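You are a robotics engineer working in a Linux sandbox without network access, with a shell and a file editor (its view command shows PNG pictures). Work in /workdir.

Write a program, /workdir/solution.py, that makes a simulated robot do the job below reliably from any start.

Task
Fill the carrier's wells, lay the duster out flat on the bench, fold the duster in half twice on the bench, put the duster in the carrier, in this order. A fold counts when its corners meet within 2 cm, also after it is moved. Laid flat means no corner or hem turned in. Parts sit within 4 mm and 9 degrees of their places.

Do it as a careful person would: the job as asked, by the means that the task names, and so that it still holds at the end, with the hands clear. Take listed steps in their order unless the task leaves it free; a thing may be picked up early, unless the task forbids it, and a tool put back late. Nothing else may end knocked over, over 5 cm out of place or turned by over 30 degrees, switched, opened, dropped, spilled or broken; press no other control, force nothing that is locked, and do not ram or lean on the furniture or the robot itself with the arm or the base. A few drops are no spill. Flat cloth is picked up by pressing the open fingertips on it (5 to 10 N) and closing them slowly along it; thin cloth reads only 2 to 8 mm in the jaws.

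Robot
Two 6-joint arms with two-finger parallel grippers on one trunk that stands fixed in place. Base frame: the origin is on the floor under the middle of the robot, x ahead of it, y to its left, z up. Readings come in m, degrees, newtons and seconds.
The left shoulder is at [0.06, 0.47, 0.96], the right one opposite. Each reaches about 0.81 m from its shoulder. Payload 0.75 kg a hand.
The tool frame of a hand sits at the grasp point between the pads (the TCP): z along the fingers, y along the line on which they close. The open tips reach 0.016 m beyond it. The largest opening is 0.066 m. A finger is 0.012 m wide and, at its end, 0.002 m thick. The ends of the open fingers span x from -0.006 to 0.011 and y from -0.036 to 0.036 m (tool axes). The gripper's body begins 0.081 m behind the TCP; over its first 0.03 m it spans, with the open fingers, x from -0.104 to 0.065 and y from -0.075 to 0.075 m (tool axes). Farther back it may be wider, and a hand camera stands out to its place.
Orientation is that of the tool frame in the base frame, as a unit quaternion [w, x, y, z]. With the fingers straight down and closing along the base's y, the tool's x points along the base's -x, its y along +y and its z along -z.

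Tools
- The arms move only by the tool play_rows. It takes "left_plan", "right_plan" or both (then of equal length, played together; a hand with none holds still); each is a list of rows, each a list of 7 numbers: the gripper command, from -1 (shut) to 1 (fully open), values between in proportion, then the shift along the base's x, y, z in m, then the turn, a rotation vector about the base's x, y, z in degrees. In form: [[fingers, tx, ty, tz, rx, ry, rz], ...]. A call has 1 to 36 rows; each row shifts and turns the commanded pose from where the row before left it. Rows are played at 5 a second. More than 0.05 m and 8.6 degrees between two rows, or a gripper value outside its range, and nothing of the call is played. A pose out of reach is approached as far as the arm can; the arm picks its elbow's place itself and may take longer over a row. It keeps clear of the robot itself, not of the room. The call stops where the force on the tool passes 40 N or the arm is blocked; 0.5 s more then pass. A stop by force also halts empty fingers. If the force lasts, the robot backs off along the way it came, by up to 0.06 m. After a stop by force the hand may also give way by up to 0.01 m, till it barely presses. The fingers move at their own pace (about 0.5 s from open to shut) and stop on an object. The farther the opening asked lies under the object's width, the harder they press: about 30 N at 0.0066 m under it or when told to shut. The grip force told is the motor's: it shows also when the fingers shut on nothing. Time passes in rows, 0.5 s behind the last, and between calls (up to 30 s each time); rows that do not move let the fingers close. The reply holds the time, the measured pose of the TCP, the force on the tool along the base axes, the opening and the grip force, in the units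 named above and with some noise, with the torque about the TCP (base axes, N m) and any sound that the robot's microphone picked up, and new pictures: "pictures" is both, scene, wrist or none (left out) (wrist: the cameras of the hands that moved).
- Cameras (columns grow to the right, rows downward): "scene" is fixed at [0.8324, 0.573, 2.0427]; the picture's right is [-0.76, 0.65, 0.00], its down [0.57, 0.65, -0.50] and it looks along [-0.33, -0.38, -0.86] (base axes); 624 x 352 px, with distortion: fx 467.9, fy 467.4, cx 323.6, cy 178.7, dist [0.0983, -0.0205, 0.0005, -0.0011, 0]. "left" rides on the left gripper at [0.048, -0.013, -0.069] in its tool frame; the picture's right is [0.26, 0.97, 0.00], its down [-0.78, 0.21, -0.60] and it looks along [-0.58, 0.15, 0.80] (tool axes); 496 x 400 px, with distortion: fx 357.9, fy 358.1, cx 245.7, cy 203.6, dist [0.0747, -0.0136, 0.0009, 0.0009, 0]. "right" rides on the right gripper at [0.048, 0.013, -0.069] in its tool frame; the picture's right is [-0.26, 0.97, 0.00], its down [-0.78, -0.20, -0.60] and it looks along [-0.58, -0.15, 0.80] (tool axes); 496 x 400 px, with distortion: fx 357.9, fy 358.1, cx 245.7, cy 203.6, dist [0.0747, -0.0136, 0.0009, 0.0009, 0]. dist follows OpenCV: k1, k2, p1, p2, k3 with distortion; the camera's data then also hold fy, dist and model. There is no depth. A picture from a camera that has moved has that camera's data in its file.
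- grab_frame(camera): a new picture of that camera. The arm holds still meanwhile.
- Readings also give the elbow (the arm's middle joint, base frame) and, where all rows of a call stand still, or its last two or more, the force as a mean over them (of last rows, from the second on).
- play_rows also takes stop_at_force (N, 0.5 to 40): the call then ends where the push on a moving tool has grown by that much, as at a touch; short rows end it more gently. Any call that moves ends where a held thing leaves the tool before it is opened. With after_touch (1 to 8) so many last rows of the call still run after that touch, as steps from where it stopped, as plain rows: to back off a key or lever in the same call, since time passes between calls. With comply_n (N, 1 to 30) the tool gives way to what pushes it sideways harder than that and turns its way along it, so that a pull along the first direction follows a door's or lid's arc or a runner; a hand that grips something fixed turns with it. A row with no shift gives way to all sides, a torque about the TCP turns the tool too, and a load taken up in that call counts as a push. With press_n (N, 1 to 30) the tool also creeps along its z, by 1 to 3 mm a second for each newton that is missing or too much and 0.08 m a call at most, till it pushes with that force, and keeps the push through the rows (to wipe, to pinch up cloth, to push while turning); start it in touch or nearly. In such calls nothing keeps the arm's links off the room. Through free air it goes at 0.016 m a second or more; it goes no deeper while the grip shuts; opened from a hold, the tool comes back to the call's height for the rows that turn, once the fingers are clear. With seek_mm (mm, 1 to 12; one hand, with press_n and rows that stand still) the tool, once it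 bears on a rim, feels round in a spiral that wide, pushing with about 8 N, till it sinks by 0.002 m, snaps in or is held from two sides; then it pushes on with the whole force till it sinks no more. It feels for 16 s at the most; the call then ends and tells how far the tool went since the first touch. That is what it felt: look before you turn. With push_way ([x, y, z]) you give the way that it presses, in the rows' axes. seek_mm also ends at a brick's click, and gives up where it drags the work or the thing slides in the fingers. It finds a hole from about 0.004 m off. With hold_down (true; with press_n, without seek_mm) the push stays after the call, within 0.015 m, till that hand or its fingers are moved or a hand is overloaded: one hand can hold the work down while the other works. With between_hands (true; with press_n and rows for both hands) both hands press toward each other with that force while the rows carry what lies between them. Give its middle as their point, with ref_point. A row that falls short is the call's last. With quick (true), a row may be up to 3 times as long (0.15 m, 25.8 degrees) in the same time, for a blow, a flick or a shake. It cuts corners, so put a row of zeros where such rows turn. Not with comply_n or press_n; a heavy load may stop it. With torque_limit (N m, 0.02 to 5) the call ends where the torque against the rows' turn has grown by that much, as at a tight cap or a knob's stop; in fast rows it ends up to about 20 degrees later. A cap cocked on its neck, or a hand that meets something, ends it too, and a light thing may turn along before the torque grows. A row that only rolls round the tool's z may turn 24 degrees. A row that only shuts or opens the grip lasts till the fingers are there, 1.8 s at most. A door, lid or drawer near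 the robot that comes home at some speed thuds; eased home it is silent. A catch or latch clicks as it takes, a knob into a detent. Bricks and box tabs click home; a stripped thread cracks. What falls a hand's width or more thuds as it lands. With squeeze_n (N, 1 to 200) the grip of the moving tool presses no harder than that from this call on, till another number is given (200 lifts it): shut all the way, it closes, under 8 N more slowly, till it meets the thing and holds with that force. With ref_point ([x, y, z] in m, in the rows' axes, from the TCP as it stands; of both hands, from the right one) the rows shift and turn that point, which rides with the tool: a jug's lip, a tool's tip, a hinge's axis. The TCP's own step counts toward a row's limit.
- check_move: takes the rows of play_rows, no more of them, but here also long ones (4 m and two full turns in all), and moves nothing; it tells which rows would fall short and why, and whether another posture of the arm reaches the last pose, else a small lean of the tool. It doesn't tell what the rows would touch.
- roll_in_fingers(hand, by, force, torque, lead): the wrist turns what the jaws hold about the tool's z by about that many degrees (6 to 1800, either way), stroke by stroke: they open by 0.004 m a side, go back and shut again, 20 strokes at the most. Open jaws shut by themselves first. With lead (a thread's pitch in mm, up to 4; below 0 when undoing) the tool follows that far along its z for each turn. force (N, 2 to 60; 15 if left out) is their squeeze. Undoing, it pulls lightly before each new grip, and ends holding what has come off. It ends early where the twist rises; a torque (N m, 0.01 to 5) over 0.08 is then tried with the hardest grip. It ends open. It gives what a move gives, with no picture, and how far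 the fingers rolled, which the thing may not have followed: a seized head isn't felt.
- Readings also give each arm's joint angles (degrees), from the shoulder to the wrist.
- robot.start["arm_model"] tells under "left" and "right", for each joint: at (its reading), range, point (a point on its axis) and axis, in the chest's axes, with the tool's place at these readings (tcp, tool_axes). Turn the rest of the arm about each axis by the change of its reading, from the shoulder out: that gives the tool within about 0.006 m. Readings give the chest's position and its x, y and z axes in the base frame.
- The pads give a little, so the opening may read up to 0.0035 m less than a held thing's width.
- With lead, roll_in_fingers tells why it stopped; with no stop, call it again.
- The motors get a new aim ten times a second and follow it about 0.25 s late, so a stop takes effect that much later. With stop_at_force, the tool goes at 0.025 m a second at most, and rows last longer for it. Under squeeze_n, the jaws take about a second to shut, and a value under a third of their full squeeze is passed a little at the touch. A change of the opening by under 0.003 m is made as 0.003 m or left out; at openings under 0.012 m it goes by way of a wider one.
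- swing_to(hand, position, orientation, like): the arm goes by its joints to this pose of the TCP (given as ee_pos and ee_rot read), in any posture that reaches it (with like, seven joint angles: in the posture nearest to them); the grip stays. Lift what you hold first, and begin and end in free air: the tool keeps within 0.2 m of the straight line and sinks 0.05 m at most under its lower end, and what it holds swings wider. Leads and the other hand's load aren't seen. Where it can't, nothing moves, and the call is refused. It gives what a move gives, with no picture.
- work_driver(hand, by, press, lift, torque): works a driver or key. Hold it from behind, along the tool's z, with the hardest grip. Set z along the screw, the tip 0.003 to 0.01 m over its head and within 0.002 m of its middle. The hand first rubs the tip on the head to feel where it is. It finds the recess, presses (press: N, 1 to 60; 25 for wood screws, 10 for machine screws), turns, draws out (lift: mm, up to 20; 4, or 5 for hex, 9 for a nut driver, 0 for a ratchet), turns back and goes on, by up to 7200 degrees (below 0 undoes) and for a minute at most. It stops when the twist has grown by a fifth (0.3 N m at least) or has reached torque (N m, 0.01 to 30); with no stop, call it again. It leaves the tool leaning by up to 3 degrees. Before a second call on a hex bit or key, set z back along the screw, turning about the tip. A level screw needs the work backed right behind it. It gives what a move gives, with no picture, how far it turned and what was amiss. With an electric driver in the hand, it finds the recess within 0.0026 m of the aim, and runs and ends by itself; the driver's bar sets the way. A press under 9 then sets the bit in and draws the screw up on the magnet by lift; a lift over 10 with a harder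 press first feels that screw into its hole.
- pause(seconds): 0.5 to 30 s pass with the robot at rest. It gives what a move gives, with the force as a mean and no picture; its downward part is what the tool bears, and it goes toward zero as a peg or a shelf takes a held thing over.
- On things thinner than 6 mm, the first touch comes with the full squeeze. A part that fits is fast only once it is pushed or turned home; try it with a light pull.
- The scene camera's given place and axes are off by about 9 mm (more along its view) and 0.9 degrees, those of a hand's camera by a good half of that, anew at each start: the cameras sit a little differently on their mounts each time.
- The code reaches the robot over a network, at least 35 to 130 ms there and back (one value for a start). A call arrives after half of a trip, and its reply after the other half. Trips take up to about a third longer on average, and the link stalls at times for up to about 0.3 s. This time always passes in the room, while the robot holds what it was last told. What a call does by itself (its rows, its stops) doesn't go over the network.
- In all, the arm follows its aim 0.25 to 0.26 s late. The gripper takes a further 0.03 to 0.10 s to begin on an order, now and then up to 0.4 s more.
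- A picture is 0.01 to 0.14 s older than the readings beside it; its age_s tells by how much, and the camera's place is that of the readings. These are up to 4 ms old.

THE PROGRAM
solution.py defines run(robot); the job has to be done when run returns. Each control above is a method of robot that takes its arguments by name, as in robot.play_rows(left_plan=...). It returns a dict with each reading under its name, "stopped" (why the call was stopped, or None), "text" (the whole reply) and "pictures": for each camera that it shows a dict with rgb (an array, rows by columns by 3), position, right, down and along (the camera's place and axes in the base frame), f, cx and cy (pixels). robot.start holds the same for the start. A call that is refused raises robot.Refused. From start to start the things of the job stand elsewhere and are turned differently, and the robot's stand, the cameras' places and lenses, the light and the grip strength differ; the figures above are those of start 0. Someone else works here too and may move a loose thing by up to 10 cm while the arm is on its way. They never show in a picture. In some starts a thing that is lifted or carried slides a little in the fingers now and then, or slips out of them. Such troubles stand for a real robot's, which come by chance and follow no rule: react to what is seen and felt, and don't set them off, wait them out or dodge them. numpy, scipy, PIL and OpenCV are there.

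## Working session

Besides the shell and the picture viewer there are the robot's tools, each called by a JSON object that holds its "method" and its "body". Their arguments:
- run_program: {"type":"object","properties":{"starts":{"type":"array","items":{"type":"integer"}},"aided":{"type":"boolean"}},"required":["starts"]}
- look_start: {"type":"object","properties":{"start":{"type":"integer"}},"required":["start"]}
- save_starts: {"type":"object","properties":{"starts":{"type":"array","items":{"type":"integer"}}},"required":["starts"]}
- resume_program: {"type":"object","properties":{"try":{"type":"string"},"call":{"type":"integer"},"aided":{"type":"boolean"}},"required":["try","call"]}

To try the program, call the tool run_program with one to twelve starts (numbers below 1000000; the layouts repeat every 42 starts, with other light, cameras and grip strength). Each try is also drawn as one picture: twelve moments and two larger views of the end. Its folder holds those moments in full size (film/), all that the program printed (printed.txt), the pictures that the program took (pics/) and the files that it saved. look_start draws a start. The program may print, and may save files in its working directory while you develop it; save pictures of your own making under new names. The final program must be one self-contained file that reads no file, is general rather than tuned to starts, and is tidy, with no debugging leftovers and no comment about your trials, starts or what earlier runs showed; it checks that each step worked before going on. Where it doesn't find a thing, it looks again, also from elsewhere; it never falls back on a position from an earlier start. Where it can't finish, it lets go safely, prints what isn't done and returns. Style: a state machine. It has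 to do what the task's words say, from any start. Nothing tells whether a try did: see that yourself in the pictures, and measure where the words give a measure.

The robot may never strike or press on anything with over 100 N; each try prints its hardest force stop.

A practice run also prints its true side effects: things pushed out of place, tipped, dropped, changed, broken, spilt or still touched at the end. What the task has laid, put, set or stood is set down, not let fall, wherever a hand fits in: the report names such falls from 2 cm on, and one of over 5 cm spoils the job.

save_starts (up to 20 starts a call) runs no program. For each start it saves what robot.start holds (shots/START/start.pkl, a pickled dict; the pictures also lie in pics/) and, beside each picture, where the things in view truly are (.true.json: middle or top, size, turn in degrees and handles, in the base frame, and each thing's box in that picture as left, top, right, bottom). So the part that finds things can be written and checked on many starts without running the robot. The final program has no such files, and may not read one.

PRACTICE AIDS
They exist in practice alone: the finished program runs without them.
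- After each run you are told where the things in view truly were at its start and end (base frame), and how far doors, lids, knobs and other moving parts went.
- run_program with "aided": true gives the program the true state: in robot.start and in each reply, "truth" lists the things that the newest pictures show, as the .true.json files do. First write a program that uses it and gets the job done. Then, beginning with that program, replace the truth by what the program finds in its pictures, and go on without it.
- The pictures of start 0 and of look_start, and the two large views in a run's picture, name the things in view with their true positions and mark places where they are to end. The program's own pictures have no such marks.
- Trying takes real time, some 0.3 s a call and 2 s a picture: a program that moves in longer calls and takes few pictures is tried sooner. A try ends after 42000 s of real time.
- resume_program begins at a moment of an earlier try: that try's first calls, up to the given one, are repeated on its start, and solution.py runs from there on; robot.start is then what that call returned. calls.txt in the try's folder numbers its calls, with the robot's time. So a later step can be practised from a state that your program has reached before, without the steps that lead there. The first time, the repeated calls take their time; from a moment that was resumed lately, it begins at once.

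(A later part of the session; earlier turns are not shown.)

```bash
cd /workdir && sed -n 243,300p dev/e_cloth.py; cat dev/g_job.py
```

```text
        rotation = turn(np.cross(closing, UP) * np.radians(tilt)) @ hand(toward + wrap(bearing(closing) + 90 - toward, 180), lean)
        tools.append(holding(rotation, point + (BITE - GAPE / 2) * closing))
    return easiest(arm, tools, lambda tool: has_room(tool, GAPE, solids))


def over_corner(arm, tip, other, solids):
    """A pose for pinching a tip by the hem that runs toward another point, with the ways into and along it."""
    side = np.sign(np.cross(tip.inward, other - tip.point)[2]) or 1.0
    along = way(bearing(tip.inward) + side * min(tip.angle, 100) / 2)
    inward = side * np.cross(along, UP)
    return over_hem(arm, tip.point + 0.018 * along, inward, solids), inward, along


def press_on(rig, arm, tool, opening, force):
    """Bring the open fingertips down to a pose and press them on what lies there."""
    if tool is None:
        raise Setback("a place on the duster is out of reach")
    rig.move({arm: [shifted(tool, UP * 0.08), shifted(tool, UP * 0.045)]}, grips={arm: order(opening)}, squeeze_n=200)
    rig.move({arm: shifted(tool, UP * 0.025)}, speed=0.08)
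    rig.move({arm: shifted(tool, UP * 0.009)}, speed=0.06)
    if length(gap(arm.tool, shifted(tool, UP * 0.009))[3:]) > 0.012:
        raise Setback("the hand did not get to the duster")
    rig.play({arm: [None] * 6}, press_n=force, push_way=DOWN)


def pinch(rig, arm, tool, inward, least=ONE_LAYER, opening=GAPE, follow=0.55):
    """Gather the cloth between the pressed fingertips, the hand following the inner one, and lift it; or let it be."""
    press_on(rig, arm, tool, opening, 7)
    closing = unit(at_height(tool[:3, 1], 0)) * np.sign(tool[:3, 1] @ inward)
    widths = np.r_[np.arange(opening - 0.005, 0.006, -0.005), 0, 0]
    steps = -follow * np.diff(np.r_[opening, np.maximum(widths, 0.004)]) / 2
    rows = [[float(order(width)), *map(float, step * closing), 0, 0, 0] for width, step in zip(widths, steps)]
    rig.take(rig.robot.play_rows(**{arm.side + "_plan": rows}, press_n=7, push_way=DOWN))
    arm.grip = -1.0
    if rig.reply["stopped"]:
        rig.set_grip(arm, 0)
    rig.move({arm: shifted(arm.tool, UP * 0.025)}, speed=0.08)
    note(rig, 'PINCH', arm)  # DEV
    if arm.width >= least + 0.0003:
        return True
    rig.move({arm: shifted(tool, UP * 0.012 + 0.012 * closing)}, speed=0.08)
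    release(rig, {arm: None}, -0.025 * closing)
    return False


def take_corner(rig, holds, arm, tip, other, solids):
    """Look at a tip closely and pinch it by the hem that runs toward another point."""
    for _ in range(3):
        outline = close_look(rig, arm, tip.point + 0.02 * tip.inward)
        near = [seen for seen in outline.tips() if length(seen.point - tip.point) < 0.05]
        if not near:
            draw(rig, outline, 'lost')  # DEV
            raise Setback("the duster's corner is no longer where it was seen")
        tip = min(near, key=lambda seen: length(seen.point - tip.point) + seen.angle / 2000)
        tool, inward, along = over_corner(arm, tip, other, solids)
        draw(rig, outline, 'tip', [] if tool is None else apply(tool, [TIP + [0, s * GAPE / 2, 0] for s in (1, -1)]))  # DEV
        if pinch(rig, arm, tool, inward):
            holds[arm] = Hold(arm.tool, wrap(bearing(along) - yaw_of(arm)))
from e_cloth import *


# ---------------------------------------------------------------- the state machine

class Job:
    """Each state is a method that does one step, checks it and returns the next state."""

    patience = 24       # visits to one state

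    def __init__(self, robot):
        self.rig = Rig(robot)
        self.calibration = Calibration(self.rig)
        self.parts = make_parts()
        self.waiting = list(self.parts)
        self.held = self.goals = None       # the carried part in the tool frame, and where it may go
        self.outline = self.expected = None     # the duster as last seen, and where to look for it next
        self.folds = None       # as last seen, since it lay flat; None: it has to be laid out
        self.holds = {}         # the hands that hold it
        self.marks = []         # places where a tip is less (or more) likely to be worth taking
        self.setbacks = collections.Counter()

    @property
    def carrier(self):
        return self.calibration.carrier

    def run(self, state):
        visits = collections.Counter()
        while state is not None and visits[state] < self.patience:
            visits[state] += 1
            try:
                state = state()
            except Setback as setback:
                print(f"{state.__name__}: {setback}")
                state = self.recover(state)

    def recover(self, state):
        let_go(self.rig)
        if self.holds:
            self.put_duster_down()
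        self.setbacks[state] += 1
        if self.setbacks[state] > 5:
            return None
        return self.find_parts if self.waiting else self.inspect_duster

    def get_ready(self):
        rig = self.rig
        park(rig, rig.left, rig.right)
        guess = guess_carrier(rig)
        for arm, angles in ((rig.right, RIGHT_ANGLES), (rig.left, LEFT_ANGLES)):
            calibrate_fingers(rig, self.calibration, arm)
            calibrate_arm(rig, self.calibration, arm, guess, angles)
            park(rig, arm)
        return self.find_parts

    # -------- the wells

    def solids(self, part, margin=0.0):
        return carrier_solids(self.carrier) + [solid(other, margin if other in self.waiting else margin / 2)
                                               for other in self.parts if other is not part and other.frame is not None]

    def find_parts(self):
        """Look over the bench round the carrier until every loose part has been seen."""
        scores = dict.fromkeys(self.waiting, SURE)
        spots = [part.middle for part in self.waiting[:1] if part.frame is not None] + list(apply(self.carrier, [
            (0.2, 0.11, 0.03), (0.2, 0.0, 0.03), (0.2, -0.11, 0.03), (0.04, 0.07, 0), (0.02, -0.11, 0), (0.2, 0.22, 0),
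            (0.3, 0.1, 0), (0.3, -0.1, 0), (0.2, -0.24, 0), (0.0, -0.25, 0), (-0.06, 0.07, 0), (0.02, 0.26, 0)]))
        for number, spot in enumerate(spots):
            view, maps = look_down(self.rig, self.rig.right, spot, 0.34, -0.7 * self.rig.right.toward(spot))
            for part in self.waiting:
                if scores[part] < 0.68:
                    scores[part] = part.find(view, maps, scores[part], part.handled or number > 2)
            if min(scores.values()) > (0.55 if number < 5 else SURE):
                break
        for part in self.waiting:
            if scores[part] == SURE:
                part.frame = None
        self.waiting.sort(key=lambda part: part.frame is None)
        return self.take_part

    def take_part(self):
        rig, arm, part = self.rig, self.rig.right, self.waiting[0]
        if part.frame is None:
            raise Setback(f"the {part.name} is not found")
        view, maps = look_down(rig, arm, part.middle, 0.21, -0.5 * arm.toward(part.middle))
        score = part.find(view, maps, SURE)
        if score == SURE:
            raise Setback(f"the {part.name} is no longer where it was seen")
        well, part.handled = well_frame(self.carrier, part.name), True
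        if length(apply(part.frame, UP * part.height) - apply(well, UP * part.height)) < 0.008:
            return self.check_part
        print(part.name, 'score %.2f' % score, part.frame[:3, 3], part.frame[:3, 2], part.fallen)  # DEV
        hold, self.goals = plan_move(arm, part, self.carrier, self.solids(part, 0.003))
        if hold is None:
            self.waiting.append(self.waiting.pop(0))
            raise Setback(f"there is no room to take the {part.name}")
        grasp(rig, arm, part, hold)
        self.held = in_fingers(rig, arm, part, inverse(hold))
        return self.place_part

    def place_part(self):
        """Stand the part in its well or, where the grip does not allow that, in the compartment to take it anew."""
        rig, arm, part = self.rig, self.rig.right, self.waiting[0]
        aside = apply(self.carrier, COMPARTMENT)
        for goals in (self.goals, standing_aside(self.carrier, True), [part.frame]):
            _, goal = cheapest(arm, part, goals, inverse(self.held), SPARE / 2, self.solids(part))
            if goal is not None:
                way_ = plan_carry(arm, part, self.held, goal @ inverse(self.held), self.solids(part, 0.012), aside)
                for leg in (way_[0], way_[1:], shifted(goal @ inverse(self.held), UP * 0.038)):
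                    rig.move({arm: leg}, speed=0.1)
                    still_held(arm, part)
                self.held = in_fingers(rig, arm, part, self.held)
                if set_down(rig, arm, part, self.held, goal):
                    part.frame, part.fallen = goal, bool(goal[2, 2] < 0.5)
                    return self.check_part if length(gap(goal, well_frame(self.carrier, part.name))[3:]) < 0.005 else self.take_part
        raise Setback(f"the {part.name} cannot be set down")

    def check_part(self):
        part = self.waiting[0]
        spot = 0.6 * part.middle + 0.4 * apply(self.carrier, WELLS_MIDDLE)
        for yaw in (0, 30):
            view, maps = look_down(self.rig, self.rig.right, spot, 0.26, yaw - 0.7 * self.rig.right.toward(spot))
            follow_carrier(self.calibration, view)
            if seated(part, view, maps, well_frame(self.carrier, part.name)):
                self.waiting.pop(0)
                return self.take_part if self.waiting else self.inspect_duster
        raise Setback(f"the {part.name} is not seen in its well")

    # -------- the duster

    def put_duster_down(self):
        """The hands that may still hold the duster lay it down: where it was taken if that is near, else in the open."""
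        rig, holds = self.rig, self.holds
        if all(arm.tip[2] < BENCH + 0.15 for arm in holds):
            tools = {arm: hold.tool if length(gap(arm.tool, hold.tool)[3:]) < 0.12 else arm.tool for arm, hold in holds.items()}
            rig.move({arm: shifted(tool, UP * (0.012 - clearance(apply(tool, hand_points(GAPE)), self.solids(None))))
                      for arm, tool in tools.items()}, speed=0.1)
            release(rig, holds)
        elif len(holds) == 1:
            trail_out(rig, holds, next(iter(holds)), apply(self.carrier, HAND_OVER + (0.04, 0.08, 0)))
        else:
            lay_back(rig, holds, lane(self.carrier, 0.25, -0.05), min(length(rig.left.tip - rig.right.tip), 0.3))

    def inspect_duster(self):
        """See how the duster lies, and go on with the step that it is ready for."""
        self.outline = find_duster(self.rig, self.carrier, self.expected)
        self.expected, folds = self.outline.middle, self.outline.folds()
        draw(self.rig, self.outline, str(folds))  # DEV
        self.folds = folds if not folds or self.folds is not None and folds <= self.folds + 1 else None
        checkpoint(self)  # DEV
        return {None: self.open_duster, 0: self.fold_first, 1: self.fold_second, 2: self.stow_duster}[self.folds]

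    def open_duster(self):
        rig, carrier, solids = self.rig, self.carrier, self.solids(None)
        cost, first, second, pulled = choose_tips(rig, self.outline, carrier, self.marks, solids)
        spot = apply(carrier, HAND_OVER)
        if cost > 11:
            self.expected = spot + (0.04, 0.08, 0)
            fetch(rig, self.holds, self.outline, self.expected, solids)
            self.marks = []
            return self.inspect_duster
        self.marks += [(first.point, 0.7), (second.point, 0.7)]
        if pulled is first:
            pull_corner(rig, self.holds, first, second.point, spot, rig.right.toward(spot), solids)
            self.expected, self.marks = (self.expected + spot) / 2, [(spot, -1.5)]
        elif pulled is second:
            pull_corner(rig, self.holds, second, first.point, first.point + 0.28 * way(70), -110, solids)
            self.marks = [(first.point + 0.28 * way(70), -1.5)]
        else:
            frame = lane(carrier, 0.25, -0.05)
            take_hem(rig, self.holds, first, second, solids)
            span, near = hang_up(rig, self.holds, frame), np.cross(first.inward + second.inward, second.point - first.point)[2] > 0
            self.expected = apply(frame, (SIDE / 2, SIDE / 2, 0))
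            self.marks = [(apply(frame, (0 if near else SIDE, y, 0)), 1.5) for y in (0.01, span + 0.02)]
            if near:
                lay_back(rig, self.holds, frame, span)
            else:
                dip(rig, self.holds, frame, span, carrier)
                lay_away(rig, self.holds, frame, span, solids)
        return self.inspect_duster

    def fold_first(self):
        rig, corners, solids = self.rig, self.outline.corners(), self.solids(None)
        first, second = (min(self.outline.tips(), key=lambda tip: length(tip.point - corner)) for corner in corners[[0, 3]])
        take_hem(rig, self.holds, first, second, solids)
        frame = lane(self.carrier, 0.3, 0.01)
        self.expected = apply(frame, (SIDE / 4, SIDE / 2, 0))
        fold_square(rig, self.holds, frame, self.carrier)
        return self.inspect_duster

    def fold_second(self):
        fold_strip(self.rig, self.holds, self.outline.corners(), self.solids(None))
        return self.inspect_duster

    def stow_duster(self):
        rig = self.rig
        park(rig, rig.left)
        follow_carrier(self.calibration, look_down(rig, rig.right, apply(self.carrier, WELLS_MIDDLE), 0.3)[0])
        take_packet(rig, self.holds, self.outline.corners())
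        stow_packet(rig, self.holds, self.carrier)
        o = survey(rig, rig.right, apply(self.carrier, COMPARTMENT)); draw(rig, o, 'in%s' % o.folds()); print('IN', (apply(inverse(self.carrier), o.corners()) - COMPARTMENT)[:, :2].ravel())  # DEV
        return None
```

```bash
cd /workdir && cat dev/a_core.py
```

```text
import collections
import itertools

import cv2
import numpy as np
from scipy import ndimage
from scipy.optimize import least_squares
from scipy.spatial.transform import Rotation

BENCH = 0.740       # height of the bench's top
UP = np.array([0.0, 0.0, 1.0])
OPENING = 0.066     # of the fully open fingers
TIP = np.array([0.003, 0.0, 0.016])     # middle of the fingertips, in the tool frame


class Setback(Exception):
    """A step did not work out."""


# ---------------------------------------------------------------- geometry

def turn(vector):
    """Rotation matrix of a rotation vector (radians)."""
    return cv2.Rodrigues(np.asarray(vector, float))[0]


def turn_of(matrix):
    """Rotation vector (radians) of a rotation matrix."""
    return Rotation.from_matrix(matrix).as_rotvec()


def spin(degrees):
    return turn(UP * np.radians(degrees))


def pose(rotation=None, position=(0, 0, 0)):
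    frame = np.eye(4)
    if rotation is not None:
        frame[:3, :3] = rotation
    frame[:3, 3] = position
    return frame


def shifted(frame, shift):
    return pose(frame[:3, :3], frame[:3, 3] + shift)


def nudged(frame, step):
    """The frame turned about its own origin by step[:3] and shifted by step[3:]."""
    return pose(turn(step[:3]) @ frame[:3, :3], frame[:3, 3] + step[3:])


def gap(frame, goal):
    """The step with which nudged() takes frame to goal."""
    return np.r_[turn_of(goal[:3, :3] @ frame[:3, :3].T), goal[:3, 3] - frame[:3, 3]]


def apply(frame, points):
    return np.asarray(points, float) @ frame[:3, :3].T + frame[:3, 3]


def inverse(frame):
    return pose(frame[:3, :3].T, -frame[:3, :3].T @ frame[:3, 3])


def length(vector):
    return np.linalg.norm(vector, axis=-1)


def unit(vector):
    return vector / np.maximum(length(vector), 1e-12)[..., None]


def bearing(vector):
    return np.degrees(np.arctan2(vector[1], vector[0]))


def way(degrees):
    return spin(degrees)[:, 0]


def wrap(degrees, period=360):
    return (degrees + period / 2) % period - period / 2


def at_height(point, height):
    return np.array([point[0], point[1], height])


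def hand(yaw, lean=0.0, toward=None):
    """Fingers down with the camera looking along yaw; then the tips lean toward a bearing."""
    axis = np.cross(way(yaw if toward is None else toward), UP)
    return turn(axis * np.radians(lean)) @ spin(yaw) @ np.diag([-1.0, 1.0, -1.0])


def holding(rotation, point, local=TIP):
    """The tool pose that brings a point of the tool to a point in the room."""
    return pose(rotation, np.asarray(point, float) - rotation @ local)


def between(first, last, count):
    step = gap(first, last)
    return [nudged(first, step * (i + 1) / count) for i in range(count)]


def soften(errors, scale):
    """Errors whose squares make a robust cost."""
    return np.sign(errors) * np.sqrt(np.log1p((errors / scale) ** 2)) * scale


# ---------------------------------------------------------------- pictures

class View:
    """A picture with its lens and the place it was taken from."""

    def __init__(self, picture):
        self.rgb = np.asarray(picture["rgb"], np.float32)
        u, _, vt = np.linalg.svd(np.array([picture[k] for k in ("right", "down", "along")], float).T)
        self.told = self.pose = pose(u @ vt, picture["position"])
        self.focal = np.array([picture["f"], picture.get("fy", picture["f"])], float)
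        self.centre = np.array([picture["cx"], picture["cy"]], float)
        self.dist = np.array(picture.get("dist", np.zeros(5)), float)
        self.size = np.array(self.rgb.shape[1::-1])
        self.clear = np.ones(self.rgb.shape[:2], bool)      # not hidden by the fingers
        self.joints = self.tool = None

    @property
    def eye(self):
        return self.pose[:3, 3]

    def pixels(self, points, camera=None):
        local = apply(inverse(self.pose if camera is None else camera), points)
        x, y = np.moveaxis(local[..., :2] / np.maximum(local[..., 2:], 1e-3), -1, 0)
        k1, k2, p1, p2, k3 = self.dist
        r2 = np.minimum(x * x + y * y, 2.0)
        k = 1 + r2 * (k1 + r2 * (k2 + r2 * k3))
        bent = [x * k + 2 * p1 * x * y + p2 * (r2 + 2 * x * x), y * k + p1 * (r2 + 2 * y * y) + 2 * p2 * x * y]
        return np.clip(np.stack(bent, -1) * self.focal + self.centre, -1e4, 1e4)

    def rays(self, pixels):
        """Directions of pixels in the camera's frame."""
        lens = np.array([[self.focal[0], 0, self.centre[0]], [0, self.focal[1], self.centre[1]], [0, 0, 1]])
        flat = cv2.undistortPoints(np.asarray(pixels, float).reshape(-1, 1, 2), lens, self.dist).reshape(-1, 2)
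        return np.c_[flat, np.ones(len(flat))]

    def on_level(self, pixels, height):
        rays = self.rays(pixels) @ self.pose[:3, :3].T
        return self.eye + rays * ((height - self.eye[2]) / np.minimum(rays[:, 2], -1e-3))[:, None]

    def sees(self, pixels):
        inside = ((pixels >= 2) & (pixels <= self.size - 3)).all(-1)
        index = np.clip(np.rint(pixels), 0, self.size - 1).astype(int)
        return inside & self.clear[index[..., 1], index[..., 0]]


def sample(image, pixels):
    return ndimage.map_coordinates(image, [pixels[..., 1], pixels[..., 0]], order=1, mode="nearest")


def blur(image, sigma):
    return cv2.GaussianBlur(image, (0, 0), sigma)


def peaks(scores):
    """Place (fractional index) and height of each row's highest score."""
    rows, best = np.arange(len(scores)), scores[:, 1:-1].argmax(1) + 1
    a, b, c = scores[rows, best - 1], scores[rows, best], scores[rows, best + 1]
    return best + np.clip(0.5 * (a - c) / np.minimum(a - 2 * b + c, -1e-6), -1, 1), b


class Grid:
    """A level raster over the bench; rows run along x, columns along y."""

    def __init__(self, low, high, step):
        self.low, self.step = np.array(low[:2], float), step
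        self.shape = tuple(np.ceil((np.array(high[:2]) - self.low) / step).astype(int))

    def points(self, height):
        cells = np.moveaxis(np.indices(self.shape), 0, -1)
        return np.concatenate([self.place(cells), np.full(self.shape + (1,), height)], -1)

    def place(self, cells):
        return self.low + np.asarray(cells) * self.step

    def cells(self, points):
        return (np.asarray(points)[..., :2] - self.low) / self.step

    def unwarp(self, view, image, height):
        """The image as seen from straight above, and where the view covers it."""
        pixels = view.pixels(self.points(height)).astype(np.float32)
        flat = cv2.remap(image, pixels[..., 0], pixels[..., 1], cv2.INTER_LINEAR, borderMode=cv2.BORDER_REPLICATE)
        return flat, view.sees(pixels)


# ---------------------------------------------------------------- the fingers in a hand's picture

def finger_corners(width):
    """Near and far corner of each fingertip, in the tool frame."""
    return np.array([[x, side * width / 2, 0.016] for side in (1, -1) for x in (0.0089, -0.0016)])


def finger_edges(width):
    """For each finger its near side, its end and its far side, as (from, to) in the tool frame."""
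    corners, edges = finger_corners(width).reshape(2, 2, 3), []
    for side, (near, far) in zip((1, -1), corners):
        edges += [(near, near + 0.024 * np.array([0.222, 0.37 * side, -1])), (near, far),
                  (far, far + 0.03 * np.array([-0.313, 0.075 * side, -1]))]
    return np.array(edges)


def hide_fingers(view, width):
    hidden = np.zeros(view.clear.shape, np.uint8)
    camera = inverse(view.tool) @ view.pose
    for near, _, far in finger_edges(width).reshape(2, 3, 2, 3):
        tips, sides = view.pixels(np.array([near, far]), camera).transpose(1, 0, 2)
        ends = tips + 900 * unit(sides - tips)
        outline = np.array([ends[0], tips[0], tips[1], ends[1]]).astype(np.int32)
        cv2.fillPoly(hidden, [outline], 1)
    view.clear = cv2.dilate(hidden, np.ones((7, 7), np.uint8)) == 0


def find_fingertips(view, mount, width):
    """Rays to the four corners of the fingertips, or None where the background hides them."""
    light = blur(view.rgb.mean(2), 0.8)
    edges = finger_edges(width)
    points = edges[:, :1] + np.linspace(0.12, 0.88, 12)[None, :, None] * (edges[:, 1:] - edges[:, :1])

    def outline(step):
        pixels = view.pixels(points, nudged(mount, step))
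        normals = unit(pixels[:, -1] - pixels[:, 0])[:, ::-1] * [1, -1]
        inside = pixels.reshape(2, -1, 2).mean(1).repeat(3, 0)
        normals *= np.sign(((pixels.mean(1) - inside) * normals).sum(1))[:, None]
        return pixels.reshape(-1, 2), normals.repeat(12, 0)

    step = np.zeros(6)
    for span in (45, 25, 12, 6, 4):
        pixels, normals = outline(step)
        offsets = np.arange(-span - 1, span + 1.01, 0.5)
        values = sample(light, pixels[:, None] + offsets[None, :, None] * normals[:, None])
        index, rise = peaks(values[:, 4:] - values[:, :-4])
        found, good = pixels + (index * 0.5 - span)[:, None] * normals, rise > 12

        def misfit(trial):
            guess, across = outline(trial)
            errors = ((guess - found) * across).sum(1) * good
            return np.r_[soften(errors, span / 5) / 0.5, trial[:3] / 0.015, trial[3:] / 0.006]
        step = least_squares(misfit, step, method="lm").x
    lines = []
    for edge, usable in zip(found.reshape(6, 12, 2), good.reshape(6, 12)):
        if usable.sum() < 8:
            return None
        rays = view.rays(edge[usable])
        dx, dy, x, y = cv2.fitLine(np.float32(rays[:, :2] * 400), cv2.DIST_HUBER, 0.3, 1e-3, 1e-3).ravel()
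        lines.append(np.array([-dy, dx, (dy * x - dx * y) / 400]))
        if np.median(abs(rays @ lines[-1])) > 0.001:
            return None
    rays = np.array([np.cross(lines[i], lines[i + 1]) for i in (0, 1, 3, 4)])
    rays /= rays[:, 2:]
    fitted = apply(inverse(nudged(mount, step)), finger_corners(width))
    return rays if abs(fitted / fitted[:, 2:] - rays).max() < 0.007 else None


# ---------------------------------------------------------------- the carrier

DECK = 0.025        # height of the wells' deck over the bench
FLOOR = 0.004       # of the wells' and the compartment's floor
WELLS = {           # in the carrier's frame: middle, half sizes of the painted ring, weights of its colour
    "screen spray": ((0.073, -0.079), (0.0211, 0), (0.2, 0.2, 0.2)),
    "contact cleaner": ((0.073, -0.1414), (0.0238, 0), (1, -0.5, -0.5)),
    "dusting brush": ((0.004, -0.079), (0.0172, 0), (1, 0, -1)),
    "heat paste": ((0.004, -0.1414), (0.0273, 0), (-1, 0, 1)),
    "solder dispenser": ((-0.065, -0.079), (0.0148, 0), (-0.6, 1, -0.4)),
    "fuse pack": ((-0.065, -0.1414), (0.0136, 0.0234), (0.5, 0, -0.5)),
}
WELLS_MIDDLE = np.array([0.004, -0.110, DECK])
COMPARTMENT = np.array([0.0, 0.065, FLOOR])


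def carrier_at(x, y, yaw):
    return pose(turn(UP * yaw), (x, y, BENCH))


def well_ring(name):
    """Points along a well's ring and their outward normals, in the carrier's frame."""
    middle, (a, b), _ = WELLS[name]
    if b:
        long, short = np.linspace(-0.8, 0.8, 12), np.linspace(-0.7, 0.7, 8)
        points = np.r_[np.c_[np.full(12, a), long * b], np.c_[short * a, np.full(8, b)]]
        normals = np.r_[np.tile([1.0, 0], (12, 1)), np.tile([0, 1.0], (8, 1))]
        points, normals = np.r_[points, -points], np.r_[normals, -normals]
    else:
        angles = np.arange(40) * np.pi / 20
        normals = np.c_[np.cos(angles), np.sin(angles)]
        points = a * normals
    return np.c_[points + middle, np.full(40, DECK)], np.c_[normals, np.zeros(40)]


def ring_colour(view, name):
    return view.rgb @ np.float32(WELLS[name][2])


def search_carrier(view, low, high, yaws):
    """The carrier's frame, as it seems in this view, where the pattern of the rings fits best."""
    grid = Grid(low, high, 0.002)
    ridges = {}
    for name in WELLS:
        flat, seen = grid.unwarp(view, ring_colour(view, name), BENCH + DECK)
        ridge = blur(flat, 0.8) - blur(flat, 2.0)
        ridges[name] = np.clip(ridge, -2.5, 2.5) * seen
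    best, found = -np.inf, None
    for scale in (0.9, 0.95, 1.0, 1.05, 1.1):
        def response(name, yaw):
            kernel = np.zeros((37, 37), np.float32)
            ring = (well_ring(name)[0] - [*WELLS[name][0], DECK]) @ spin(yaw).T * scale / grid.step
            np.add.at(kernel, tuple(np.rint(ring[:, :2] + 18).astype(int).T), 1 / len(ring))
            return cv2.filter2D(ridges[name], -1, kernel, borderType=cv2.BORDER_CONSTANT)
        discs = {name: cv2.dilate(response(name, 0), np.ones((3, 3))) for name in WELLS if not WELLS[name][1][1]}
        for yaw in yaws:
            total = 0
            for name, (middle, _, _) in WELLS.items():
                scores = discs[name] if name in discs else cv2.dilate(response(name, yaw), np.ones((3, 3)))
                offset = spin(yaw)[:2, :2] @ (middle - WELLS_MIDDLE[:2]) * scale / grid.step
                total = total + cv2.warpAffine(scores, np.float32([[1, 0, -offset[1]], [0, 1, -offset[0]]]),
                                               scores.shape[::-1])
            total = blur(total, 1.0)
            if total.max() > best:
                best, found = total.max(), (scale, yaw, np.unravel_index(total.argmax(), total.shape))
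    scale, yaw, cell = found
    middle = view.eye + (at_height(grid.place(cell), BENCH + DECK) - view.eye) / scale
    return holding(spin(yaw), middle, WELLS_MIDDLE), best


def fit_rings(view, carrier, spans=(0.008, 0.004, 0.002, 0.0015), trust=(0.1, 0.05)):
    """The camera's pose in the carrier's frame, its weight matrix and how many ring points agree."""
    prior = camera = inverse(carrier) @ view.pose
    colours = {name: blur(ring_colour(view, name), 0.8) for name in WELLS}
    fine, side = 0.00025, 12
    for span in spans:
        marks, normals, rays = [], [], []
        offsets = np.arange(-span - side * fine, span + (side + 0.5) * fine, fine)
        for name in WELLS:
            points, outward = well_ring(name)
            pixels = view.pixels(points[:, None] + offsets[None, :, None] * outward[:, None], camera)
            values = ndimage.uniform_filter1d(sample(colours[name], pixels), 5, axis=1)
            middle, inner, outer = values[:, side:-side], values[:, :-2 * side], values[:, 2 * side:]
            index, _ = peaks(ndimage.gaussian_filter1d(middle - (inner + outer) / 2, 2, axis=1))
            height = (middle - np.maximum(inner, outer))[np.arange(40), np.rint(index).astype(int)]
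            good = view.sees(pixels).all(1) & (height > max(4, 0.35 * np.percentile(height, 80)))
            if good.any():
                marks.append(points[good])
                normals.append(outward[good])
                rays.append(view.rays(view.pixels(points + (index * fine - span)[:, None] * outward, camera)[good]))
        if sum(map(len, marks)) < 30:
            return None, None, 0
        marks, normals, rays = np.vstack(marks), np.vstack(normals), np.vstack(rays)

        def errors(step):
            trial = nudged(camera, step)
            sight = rays @ trial[:3, :3].T
< truncated lines 360-364 >
...3)]
        fit = least_squares(misfit, np.zeros(6), method="lm")
        agreeing = int((abs(errors(fit.x)) < 0.7).sum())
        camera = nudged(camera, fit.x)
    spread = np.linalg.inv(fit.jac.T @ fit.jac) + np.diag(np.repeat([0.002, 0.0005], 3) ** 2)
    return camera, np.linalg.cholesky(np.linalg.inv(spread)).T, agreeing


# ---------------------------------------------------------------- the arms

def order(width):
    """The gripper command for an opening."""
    return np.clip(2 * np.asarray(width) / OPENING - 1, -1, 1)


class Arm:
    """One arm: its kinematics, the errors of its readings and the slack in its joints."""

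    JOINTS = [0, 1, 3, 4, 5, 6]
    # Unknowns: joint offsets, base shift, camera mount (turn, shift), joint gains.
    USUAL = np.r_[np.radians([0, -1.25, 0.55, 0, 0, 0]), 0, 0, -0.006, [0] * 6, 0.002, -0.006, -0.011, 0.003, -0.011, -0.004]
    SPREAD = np.r_[np.radians([0.8, 0.5, 0.6, 3, 3, 3]), 0.01, 0.005, 0.003, [0.008] * 3, [0.005] * 3, [0.004] * 6]
    TYPICAL = np.radians([0, 10, 95, 0, 70, 0])

    def __init__(self, side, start):
        self.side = side
        model = start["arm_model"][side]
        chest = pose(np.array(start["chest axes"], float).T, start["chest position"])
        self.zero = np.radians(model["at"])[self.JOINTS]
        self.limits = np.radians(model["range"])[self.JOINTS]
        self.axes = unit(np.array(model["axis"])[self.JOINTS] @ chest[:3, :3].T)
        self.pivots = apply(chest, np.array(model["point"])[self.JOINTS])
        u, _, vt = np.linalg.svd(np.array(model["tool_axes"]).T)
        self.rest = chest @ pose(u @ vt, model["tcp"])
        self.shoulder = self.pivots[1]
        self.span = length(self.pivots[2] - self.pivots[1]) + length(self.pivots[4] - self.pivots[2])
        self.wrist = apply(inverse(self.rest), self.pivots[4])
        self.errors = self.USUAL
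        self.slack = np.zeros(6)
        self.grip = 1.0
        self.balance = np.ones(3, np.float32)       # of its camera's colours
        self.read(start)
        self.mount = inverse(self.chain(self.joints)[0]) @ View(start["pictures"][side]).told

    def read(self, reply):
        w, x, y, z = reply[self.side + "_ee_rot"]
        told = pose(Rotation.from_quat([x, y, z, w]).as_matrix(), reply[self.side + "_ee_pos"])
        self.joints = self.solve(told, np.radians(reply[self.side + "_joint angles"])[self.JOINTS])
        self.width = reply[self.side + "_gripper_width"]
        self.force = np.array(reply.get(self.side + "_mean force", reply[self.side + "_ft_force"]))

    def chain(self, joints):
        """The tool's pose at these joint angles, and its Jacobian."""
        frame, axes, pivots = np.eye(4), np.empty((6, 3)), np.empty((6, 3))
        for i in range(6):
            axes[i], pivots[i] = frame[:3, :3] @ self.axes[i], apply(frame, self.pivots[i])
            rotation = turn(self.axes[i] * (joints[i] - self.zero[i]))
            frame = frame @ pose(rotation, self.pivots[i] - rotation @ self.pivots[i])
        tool = frame @ self.rest
        return tool, np.c_[axes, np.cross(axes, tool[:3, 3] - pivots)].T

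    def solve(self, tool, joints):
        for _ in range(25):
            frame, jacobian = self.chain(joints)
            miss = gap(frame, tool)
            if abs(miss).max() < 1e-5:
                break
            step = np.linalg.solve(jacobian.T @ jacobian + 1e-5 * np.eye(6), jacobian.T @ miss)
            joints = joints + step * min(1.0, 0.4 / abs(step).max())
        return joints

    def true_joints(self, joints, errors):
        return joints + errors[:6] + errors[15:] * (joints - self.TYPICAL)

    def tool_at(self, joints, errors=None):
        """Where the tool truly is when the joints read so."""
        errors = self.errors if errors is None else errors
        return shifted(self.chain(self.true_joints(joints, errors))[0], errors[6:9])

    def joints_for(self, tool, near):
        offsets, gains = self.errors[:6], self.errors[15:]
        joints = self.solve(shifted(tool, -self.errors[6:9]), self.true_joints(near, self.errors))
        return (joints - offsets + gains * self.TYPICAL) / (1 + gains)

    @property
    def tool(self):
        return self.tool_at(self.joints)

    @property
    def tip(self):
        return apply(self.tool, TIP)

    def camera_at(self, view, errors=None):
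        errors = self.errors if errors is None else errors
        mount = inverse(self.chain(view.joints)[0]) @ view.told
        return self.tool_at(view.joints, errors) @ nudged(mount, errors[9:15])

    def toward(self, point):
        return bearing(np.asarray(point)[:2] - self.shoulder[:2])

    def stretch(self, tool):
        """How much of its length the arm needs for this pose."""
        return length(apply(tool, self.wrist) - self.errors[6:9] - self.shoulder) / self.span

    def allows(self, joints):
        """Within the joints' ranges, and with the wrist well away from lying straight."""
        margin = np.radians(5)
        return bool((joints > self.limits[:, 0] + margin).all() and (joints < self.limits[:, 1] - margin).all()
                    and abs(joints[3]) < np.radians(90) and joints[4] > np.radians(12))

    def posture(self, tool):
        """The joint readings for a pose, or None if it is out of reach."""
        if not 0.33 < self.stretch(tool) < 0.975:
            return None
        heading = self.toward(apply(tool, self.wrist)) * self.axes[0][2]
        roll = wrap(self.toward(tool[:3, 3]) - bearing(tool[:3, 1]) + 90) * self.axes[0][2]
        joints = self.joints_for(tool, self.TYPICAL + np.radians([heading, 0, 0, 0, 0, roll]))
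        return joints if abs(gap(self.tool_at(joints), tool)).max() < 1e-3 and self.allows(joints) else None

    def reaches(self, tool):
        return self.posture(tool) is not None

    def route(self, first, goal):
        """Poses along the way to a goal: a straight line if the joints can follow it, else by the joints."""
        last = self.posture(goal)
        line, joints = between(self.tool_at(first), goal, 12), [first]
        for tool in line:
            joints.append(self.joints_for(tool, joints[-1]))
        straight = (all(map(self.allows, joints[2:])) and max(map(self.stretch, line)) < 0.985
                    and abs(np.diff(joints, axis=0)).max() < 0.5)
        if last is None or straight and abs(joints[-1] - last).max() < 0.01:
            return np.array(joints)
        return np.linspace(first, last, 13)

    def aiming(self, rotation, point, distance, spot=(0.0, -0.1)):
        """The tool pose that shows a point, at this distance, between the fingers."""
        mount = nudged(self.mount, self.errors[9:15])
        return holding(rotation, point, apply(mount, distance * unit(np.array([*spot, 1.0]))))

    def friction(self):
        """By how much each joint trails its command; the shoulder's share grows with the reach."""
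        reach = length(self.tip[:2] - self.shoulder[:2])
        return np.radians([0.18, 0.25 + 1.15 * reach, 0.4, 0.2, 0.25, 0.2])

    def rows(self, tools, grips):
        """Rows that take the tool through these true poses, allowing for the joints' friction."""
        joints, slack, friction = self.joints, self.slack, self.friction()
        command, rows = self.chain(joints + slack)[0], []
        for tool, grip in zip(tools, grips):
            if tool is not None:
                goal = self.joints_for(tool, joints)
                urge = np.clip((goal - joints) / np.radians(0.08), -1, 1)
                slack = slack + abs(urge) ** 2 * (np.sign(urge) * friction - slack)
                joints = goal
            step = gap(command, self.chain(joints + slack)[0])
            step /= max(1.0, length(step[:3]) / np.radians(8.5), length(step[3:]) / 0.049)
            command = nudged(command, step)
            rows.append([float(v) for v in (grip, *step[3:], *np.degrees(step[:3]))])
        return rows, (self.joints, joints + slack, slack)

    def catch_up(self, before, aim, slack):
        """After a move: a joint that was dragged along trails by its friction, the others by what is left."""
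        friction = self.friction()
        dragged = (self.joints - before) * np.sign(slack) > np.radians(0.15)
        self.slack = np.clip(np.where(dragged, slack, aim - self.joints), -friction, friction)


class Rig:
    """Both arms and the cameras, in true coordinates."""

    def __init__(self, robot):
        self.robot = robot
        self.left, self.right = Arm("left", robot.start), Arm("right", robot.start)
        self.arms = [self.left, self.right]
        self.reply = robot.start

    def other(self, arm):
        return self.left if arm is self.right else self.right

    def take(self, reply):
        self.reply = reply
        if "left the tool" in (reply["stopped"] or ""):
            self.reply = dict(reply, stopped="slipped")
            reply = self.robot.pause(seconds=1.5)       # the empty fingers shut meanwhile
        for arm in self.arms:
            arm.read(reply)

    def play(self, paths, grips=None, **options):
        """Play poses (None: stand still) row by row. Returns why it was stopped, or None."""
        count = max(map(len, paths.values()))
        for first in range(0, count, 36):
            plans, aims = {}, {}
            for arm, path in paths.items():
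                tools = (list(path) + [None] * count)[:count][first:first + 36]
                orders = np.broadcast_to((grips or {}).get(arm, arm.grip), count)[first:first + 36]
                plans[arm.side + "_plan"], aims[arm] = arm.rows(tools, orders)
                arm.grip = float(orders[-1])
            self.take(self.robot.play_rows(**plans, **options))
            for arm, aim in aims.items():
                arm.catch_up(*aim)
                if "measured one" in (self.reply["stopped"] or "") or self.reply["stopped"] == "slipped":
                    arm.slack = np.zeros(6)
            if self.reply["stopped"] or "out of reach" in self.reply["text"]:
                return self.reply["stopped"] or "out of reach"
        return None

    def move(self, goals, speed=0.15, **options):
        """Take each arm along straight lines through its poses, all in step."""
        goals = {arm: way_ if isinstance(way_, list) else [way_] for arm, way_ in goals.items()}
        paths, joints = {arm: [] for arm in goals}, {arm: arm.joints for arm in goals}
        for leg in zip(*goals.values()):
            routes = {arm: arm.route(joints[arm], goal) for arm, goal in zip(goals, leg)}
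            count = 1
            for arm, route in routes.items():
                tools = [arm.tool_at(j) for j in route]
                steps = np.array([gap(a, b) for a, b in zip(tools, tools[1:])])
                need = np.maximum(length(steps[:, 3:]) / min(speed / 5, 0.042), length(steps[:, :3]) / np.radians(7))
                count = max(count, int(np.ceil(need.max() * len(need))))
            for arm, route in routes.items():
                shares = np.arange(1, count + 1) / count * (len(route) - 1)
                along = np.array([np.interp(shares, np.arange(len(route)), column) for column in route.T]).T
                paths[arm] += [arm.tool_at(j) for j in along]
                joints[arm] = route[-1]
        return self.play(paths, **options)

    def settle(self, goals, within=0.001, tries=5):
        """Correct what friction and sag have left."""
        for _ in range(tries):
            misses = [gap(arm.tool, goal) for arm, goal in goals.items()]
            if all(length(m[3:]) < within and length(m[:3]) < within * 8 for m in misses):
                return
            if self.play({arm: [goal, None] for arm, goal in goals.items()}):
                return

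    def set_grip(self, arm, width, **options):
        self.play({arm: [None] * 3}, {arm: order(width)}, **options)

    def look(self, arm):
        reply = self.robot.play_rows(**{arm.side + "_plan": [[arm.grip, 0, 0, 0, 0, 0, 0]]}, pictures="wrist")
        self.take(reply)
        view = View(reply["pictures"][arm.side])
        view.rgb, view.joints, view.tool = view.rgb * arm.balance, arm.joints, arm.tool
        view.pose = arm.camera_at(view)
        hide_fingers(view, arm.width)
        return view

    def look_scene(self):
        return View(self.robot.grab_frame(camera="scene")["pictures"]["scene"])


class Calibration:
    """Finds the errors of the arms' readings, and the carrier, from views of its rings."""

    def __init__(self, rig):
        self.rig = rig
        self.sightings, self.fingertips = [], {}
        self.place = None       # x, y and yaw of the carrier

    @property
    def carrier(self):
        return carrier_at(*self.place)

    def add_fingertips(self, arm, view):
        rays = find_fingertips(view, arm.mount, arm.width)
        if rays is not None:
            self.fingertips[arm] = (rays, arm.width)
            self.solve()
        return rays is not None

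    def add_rings(self, arm, view, low, high, yaws):
        seeming, _ = search_carrier(view, low, high, yaws)
        camera, weight, agreeing = fit_rings(view, seeming)
        if agreeing < 100 or length(turn_of((view.pose @ inverse(camera))[:3, :3])[:2]) > np.radians(12):
            return False
        if self.place is None:
            seeming = view.pose @ inverse(camera)
            self.place = np.array([*seeming[:2, 3], np.radians(bearing(seeming[:3, 0]))])
        self.sightings.append((arm, view, camera, weight))
        deck = view.pixels(WELLS_MIDDLE + [(x, y, 0) for x in np.linspace(-0.1, 0.1, 20) for y in np.linspace(-0.06, 0.06, 12)], camera)
        grey = np.float32([np.median(sample(blur(view.rgb[..., k], 1.5), deck[view.sees(deck)])) for k in range(3)])
        arm.balance = arm.balance * (grey.mean() / grey) ** 0.5
        self.solve()
        return True

    def solve(self):
        arms, count = self.rig.arms, len(Arm.SPREAD)
        before = np.zeros(3) if self.place is None else self.place

        def misfit(unknowns):
            errors = dict(zip(arms, unknowns[3:].reshape(2, count)))
            into = inverse(carrier_at(*unknowns[:3]))
            terms = [unknowns[:3] - before] + [(errors[arm] - Arm.USUAL) / Arm.SPREAD for arm in arms]
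            for arm, view, camera, weight in self.sightings:
                terms.append(soften(weight @ gap(camera, into @ arm.camera_at(view, errors[arm])), 4))
            for arm, (rays, width) in self.fingertips.items():
                corners = apply(inverse(nudged(arm.mount, errors[arm][9:15])), finger_corners(width))
                terms.append(((corners / corners[:, 2:] - rays)[:, :2] / 0.002).ravel())
            return np.concatenate(terms)
        fit = least_squares(misfit, np.r_[before, arms[0].errors, arms[1].errors], method="lm", xtol=1e-4, ftol=1e-4)
        for arm, errors in zip(arms, fit.x[3:].reshape(2, count)):
            arm.errors = errors
        if self.place is not None:
            self.place = fit.x[:3]
```

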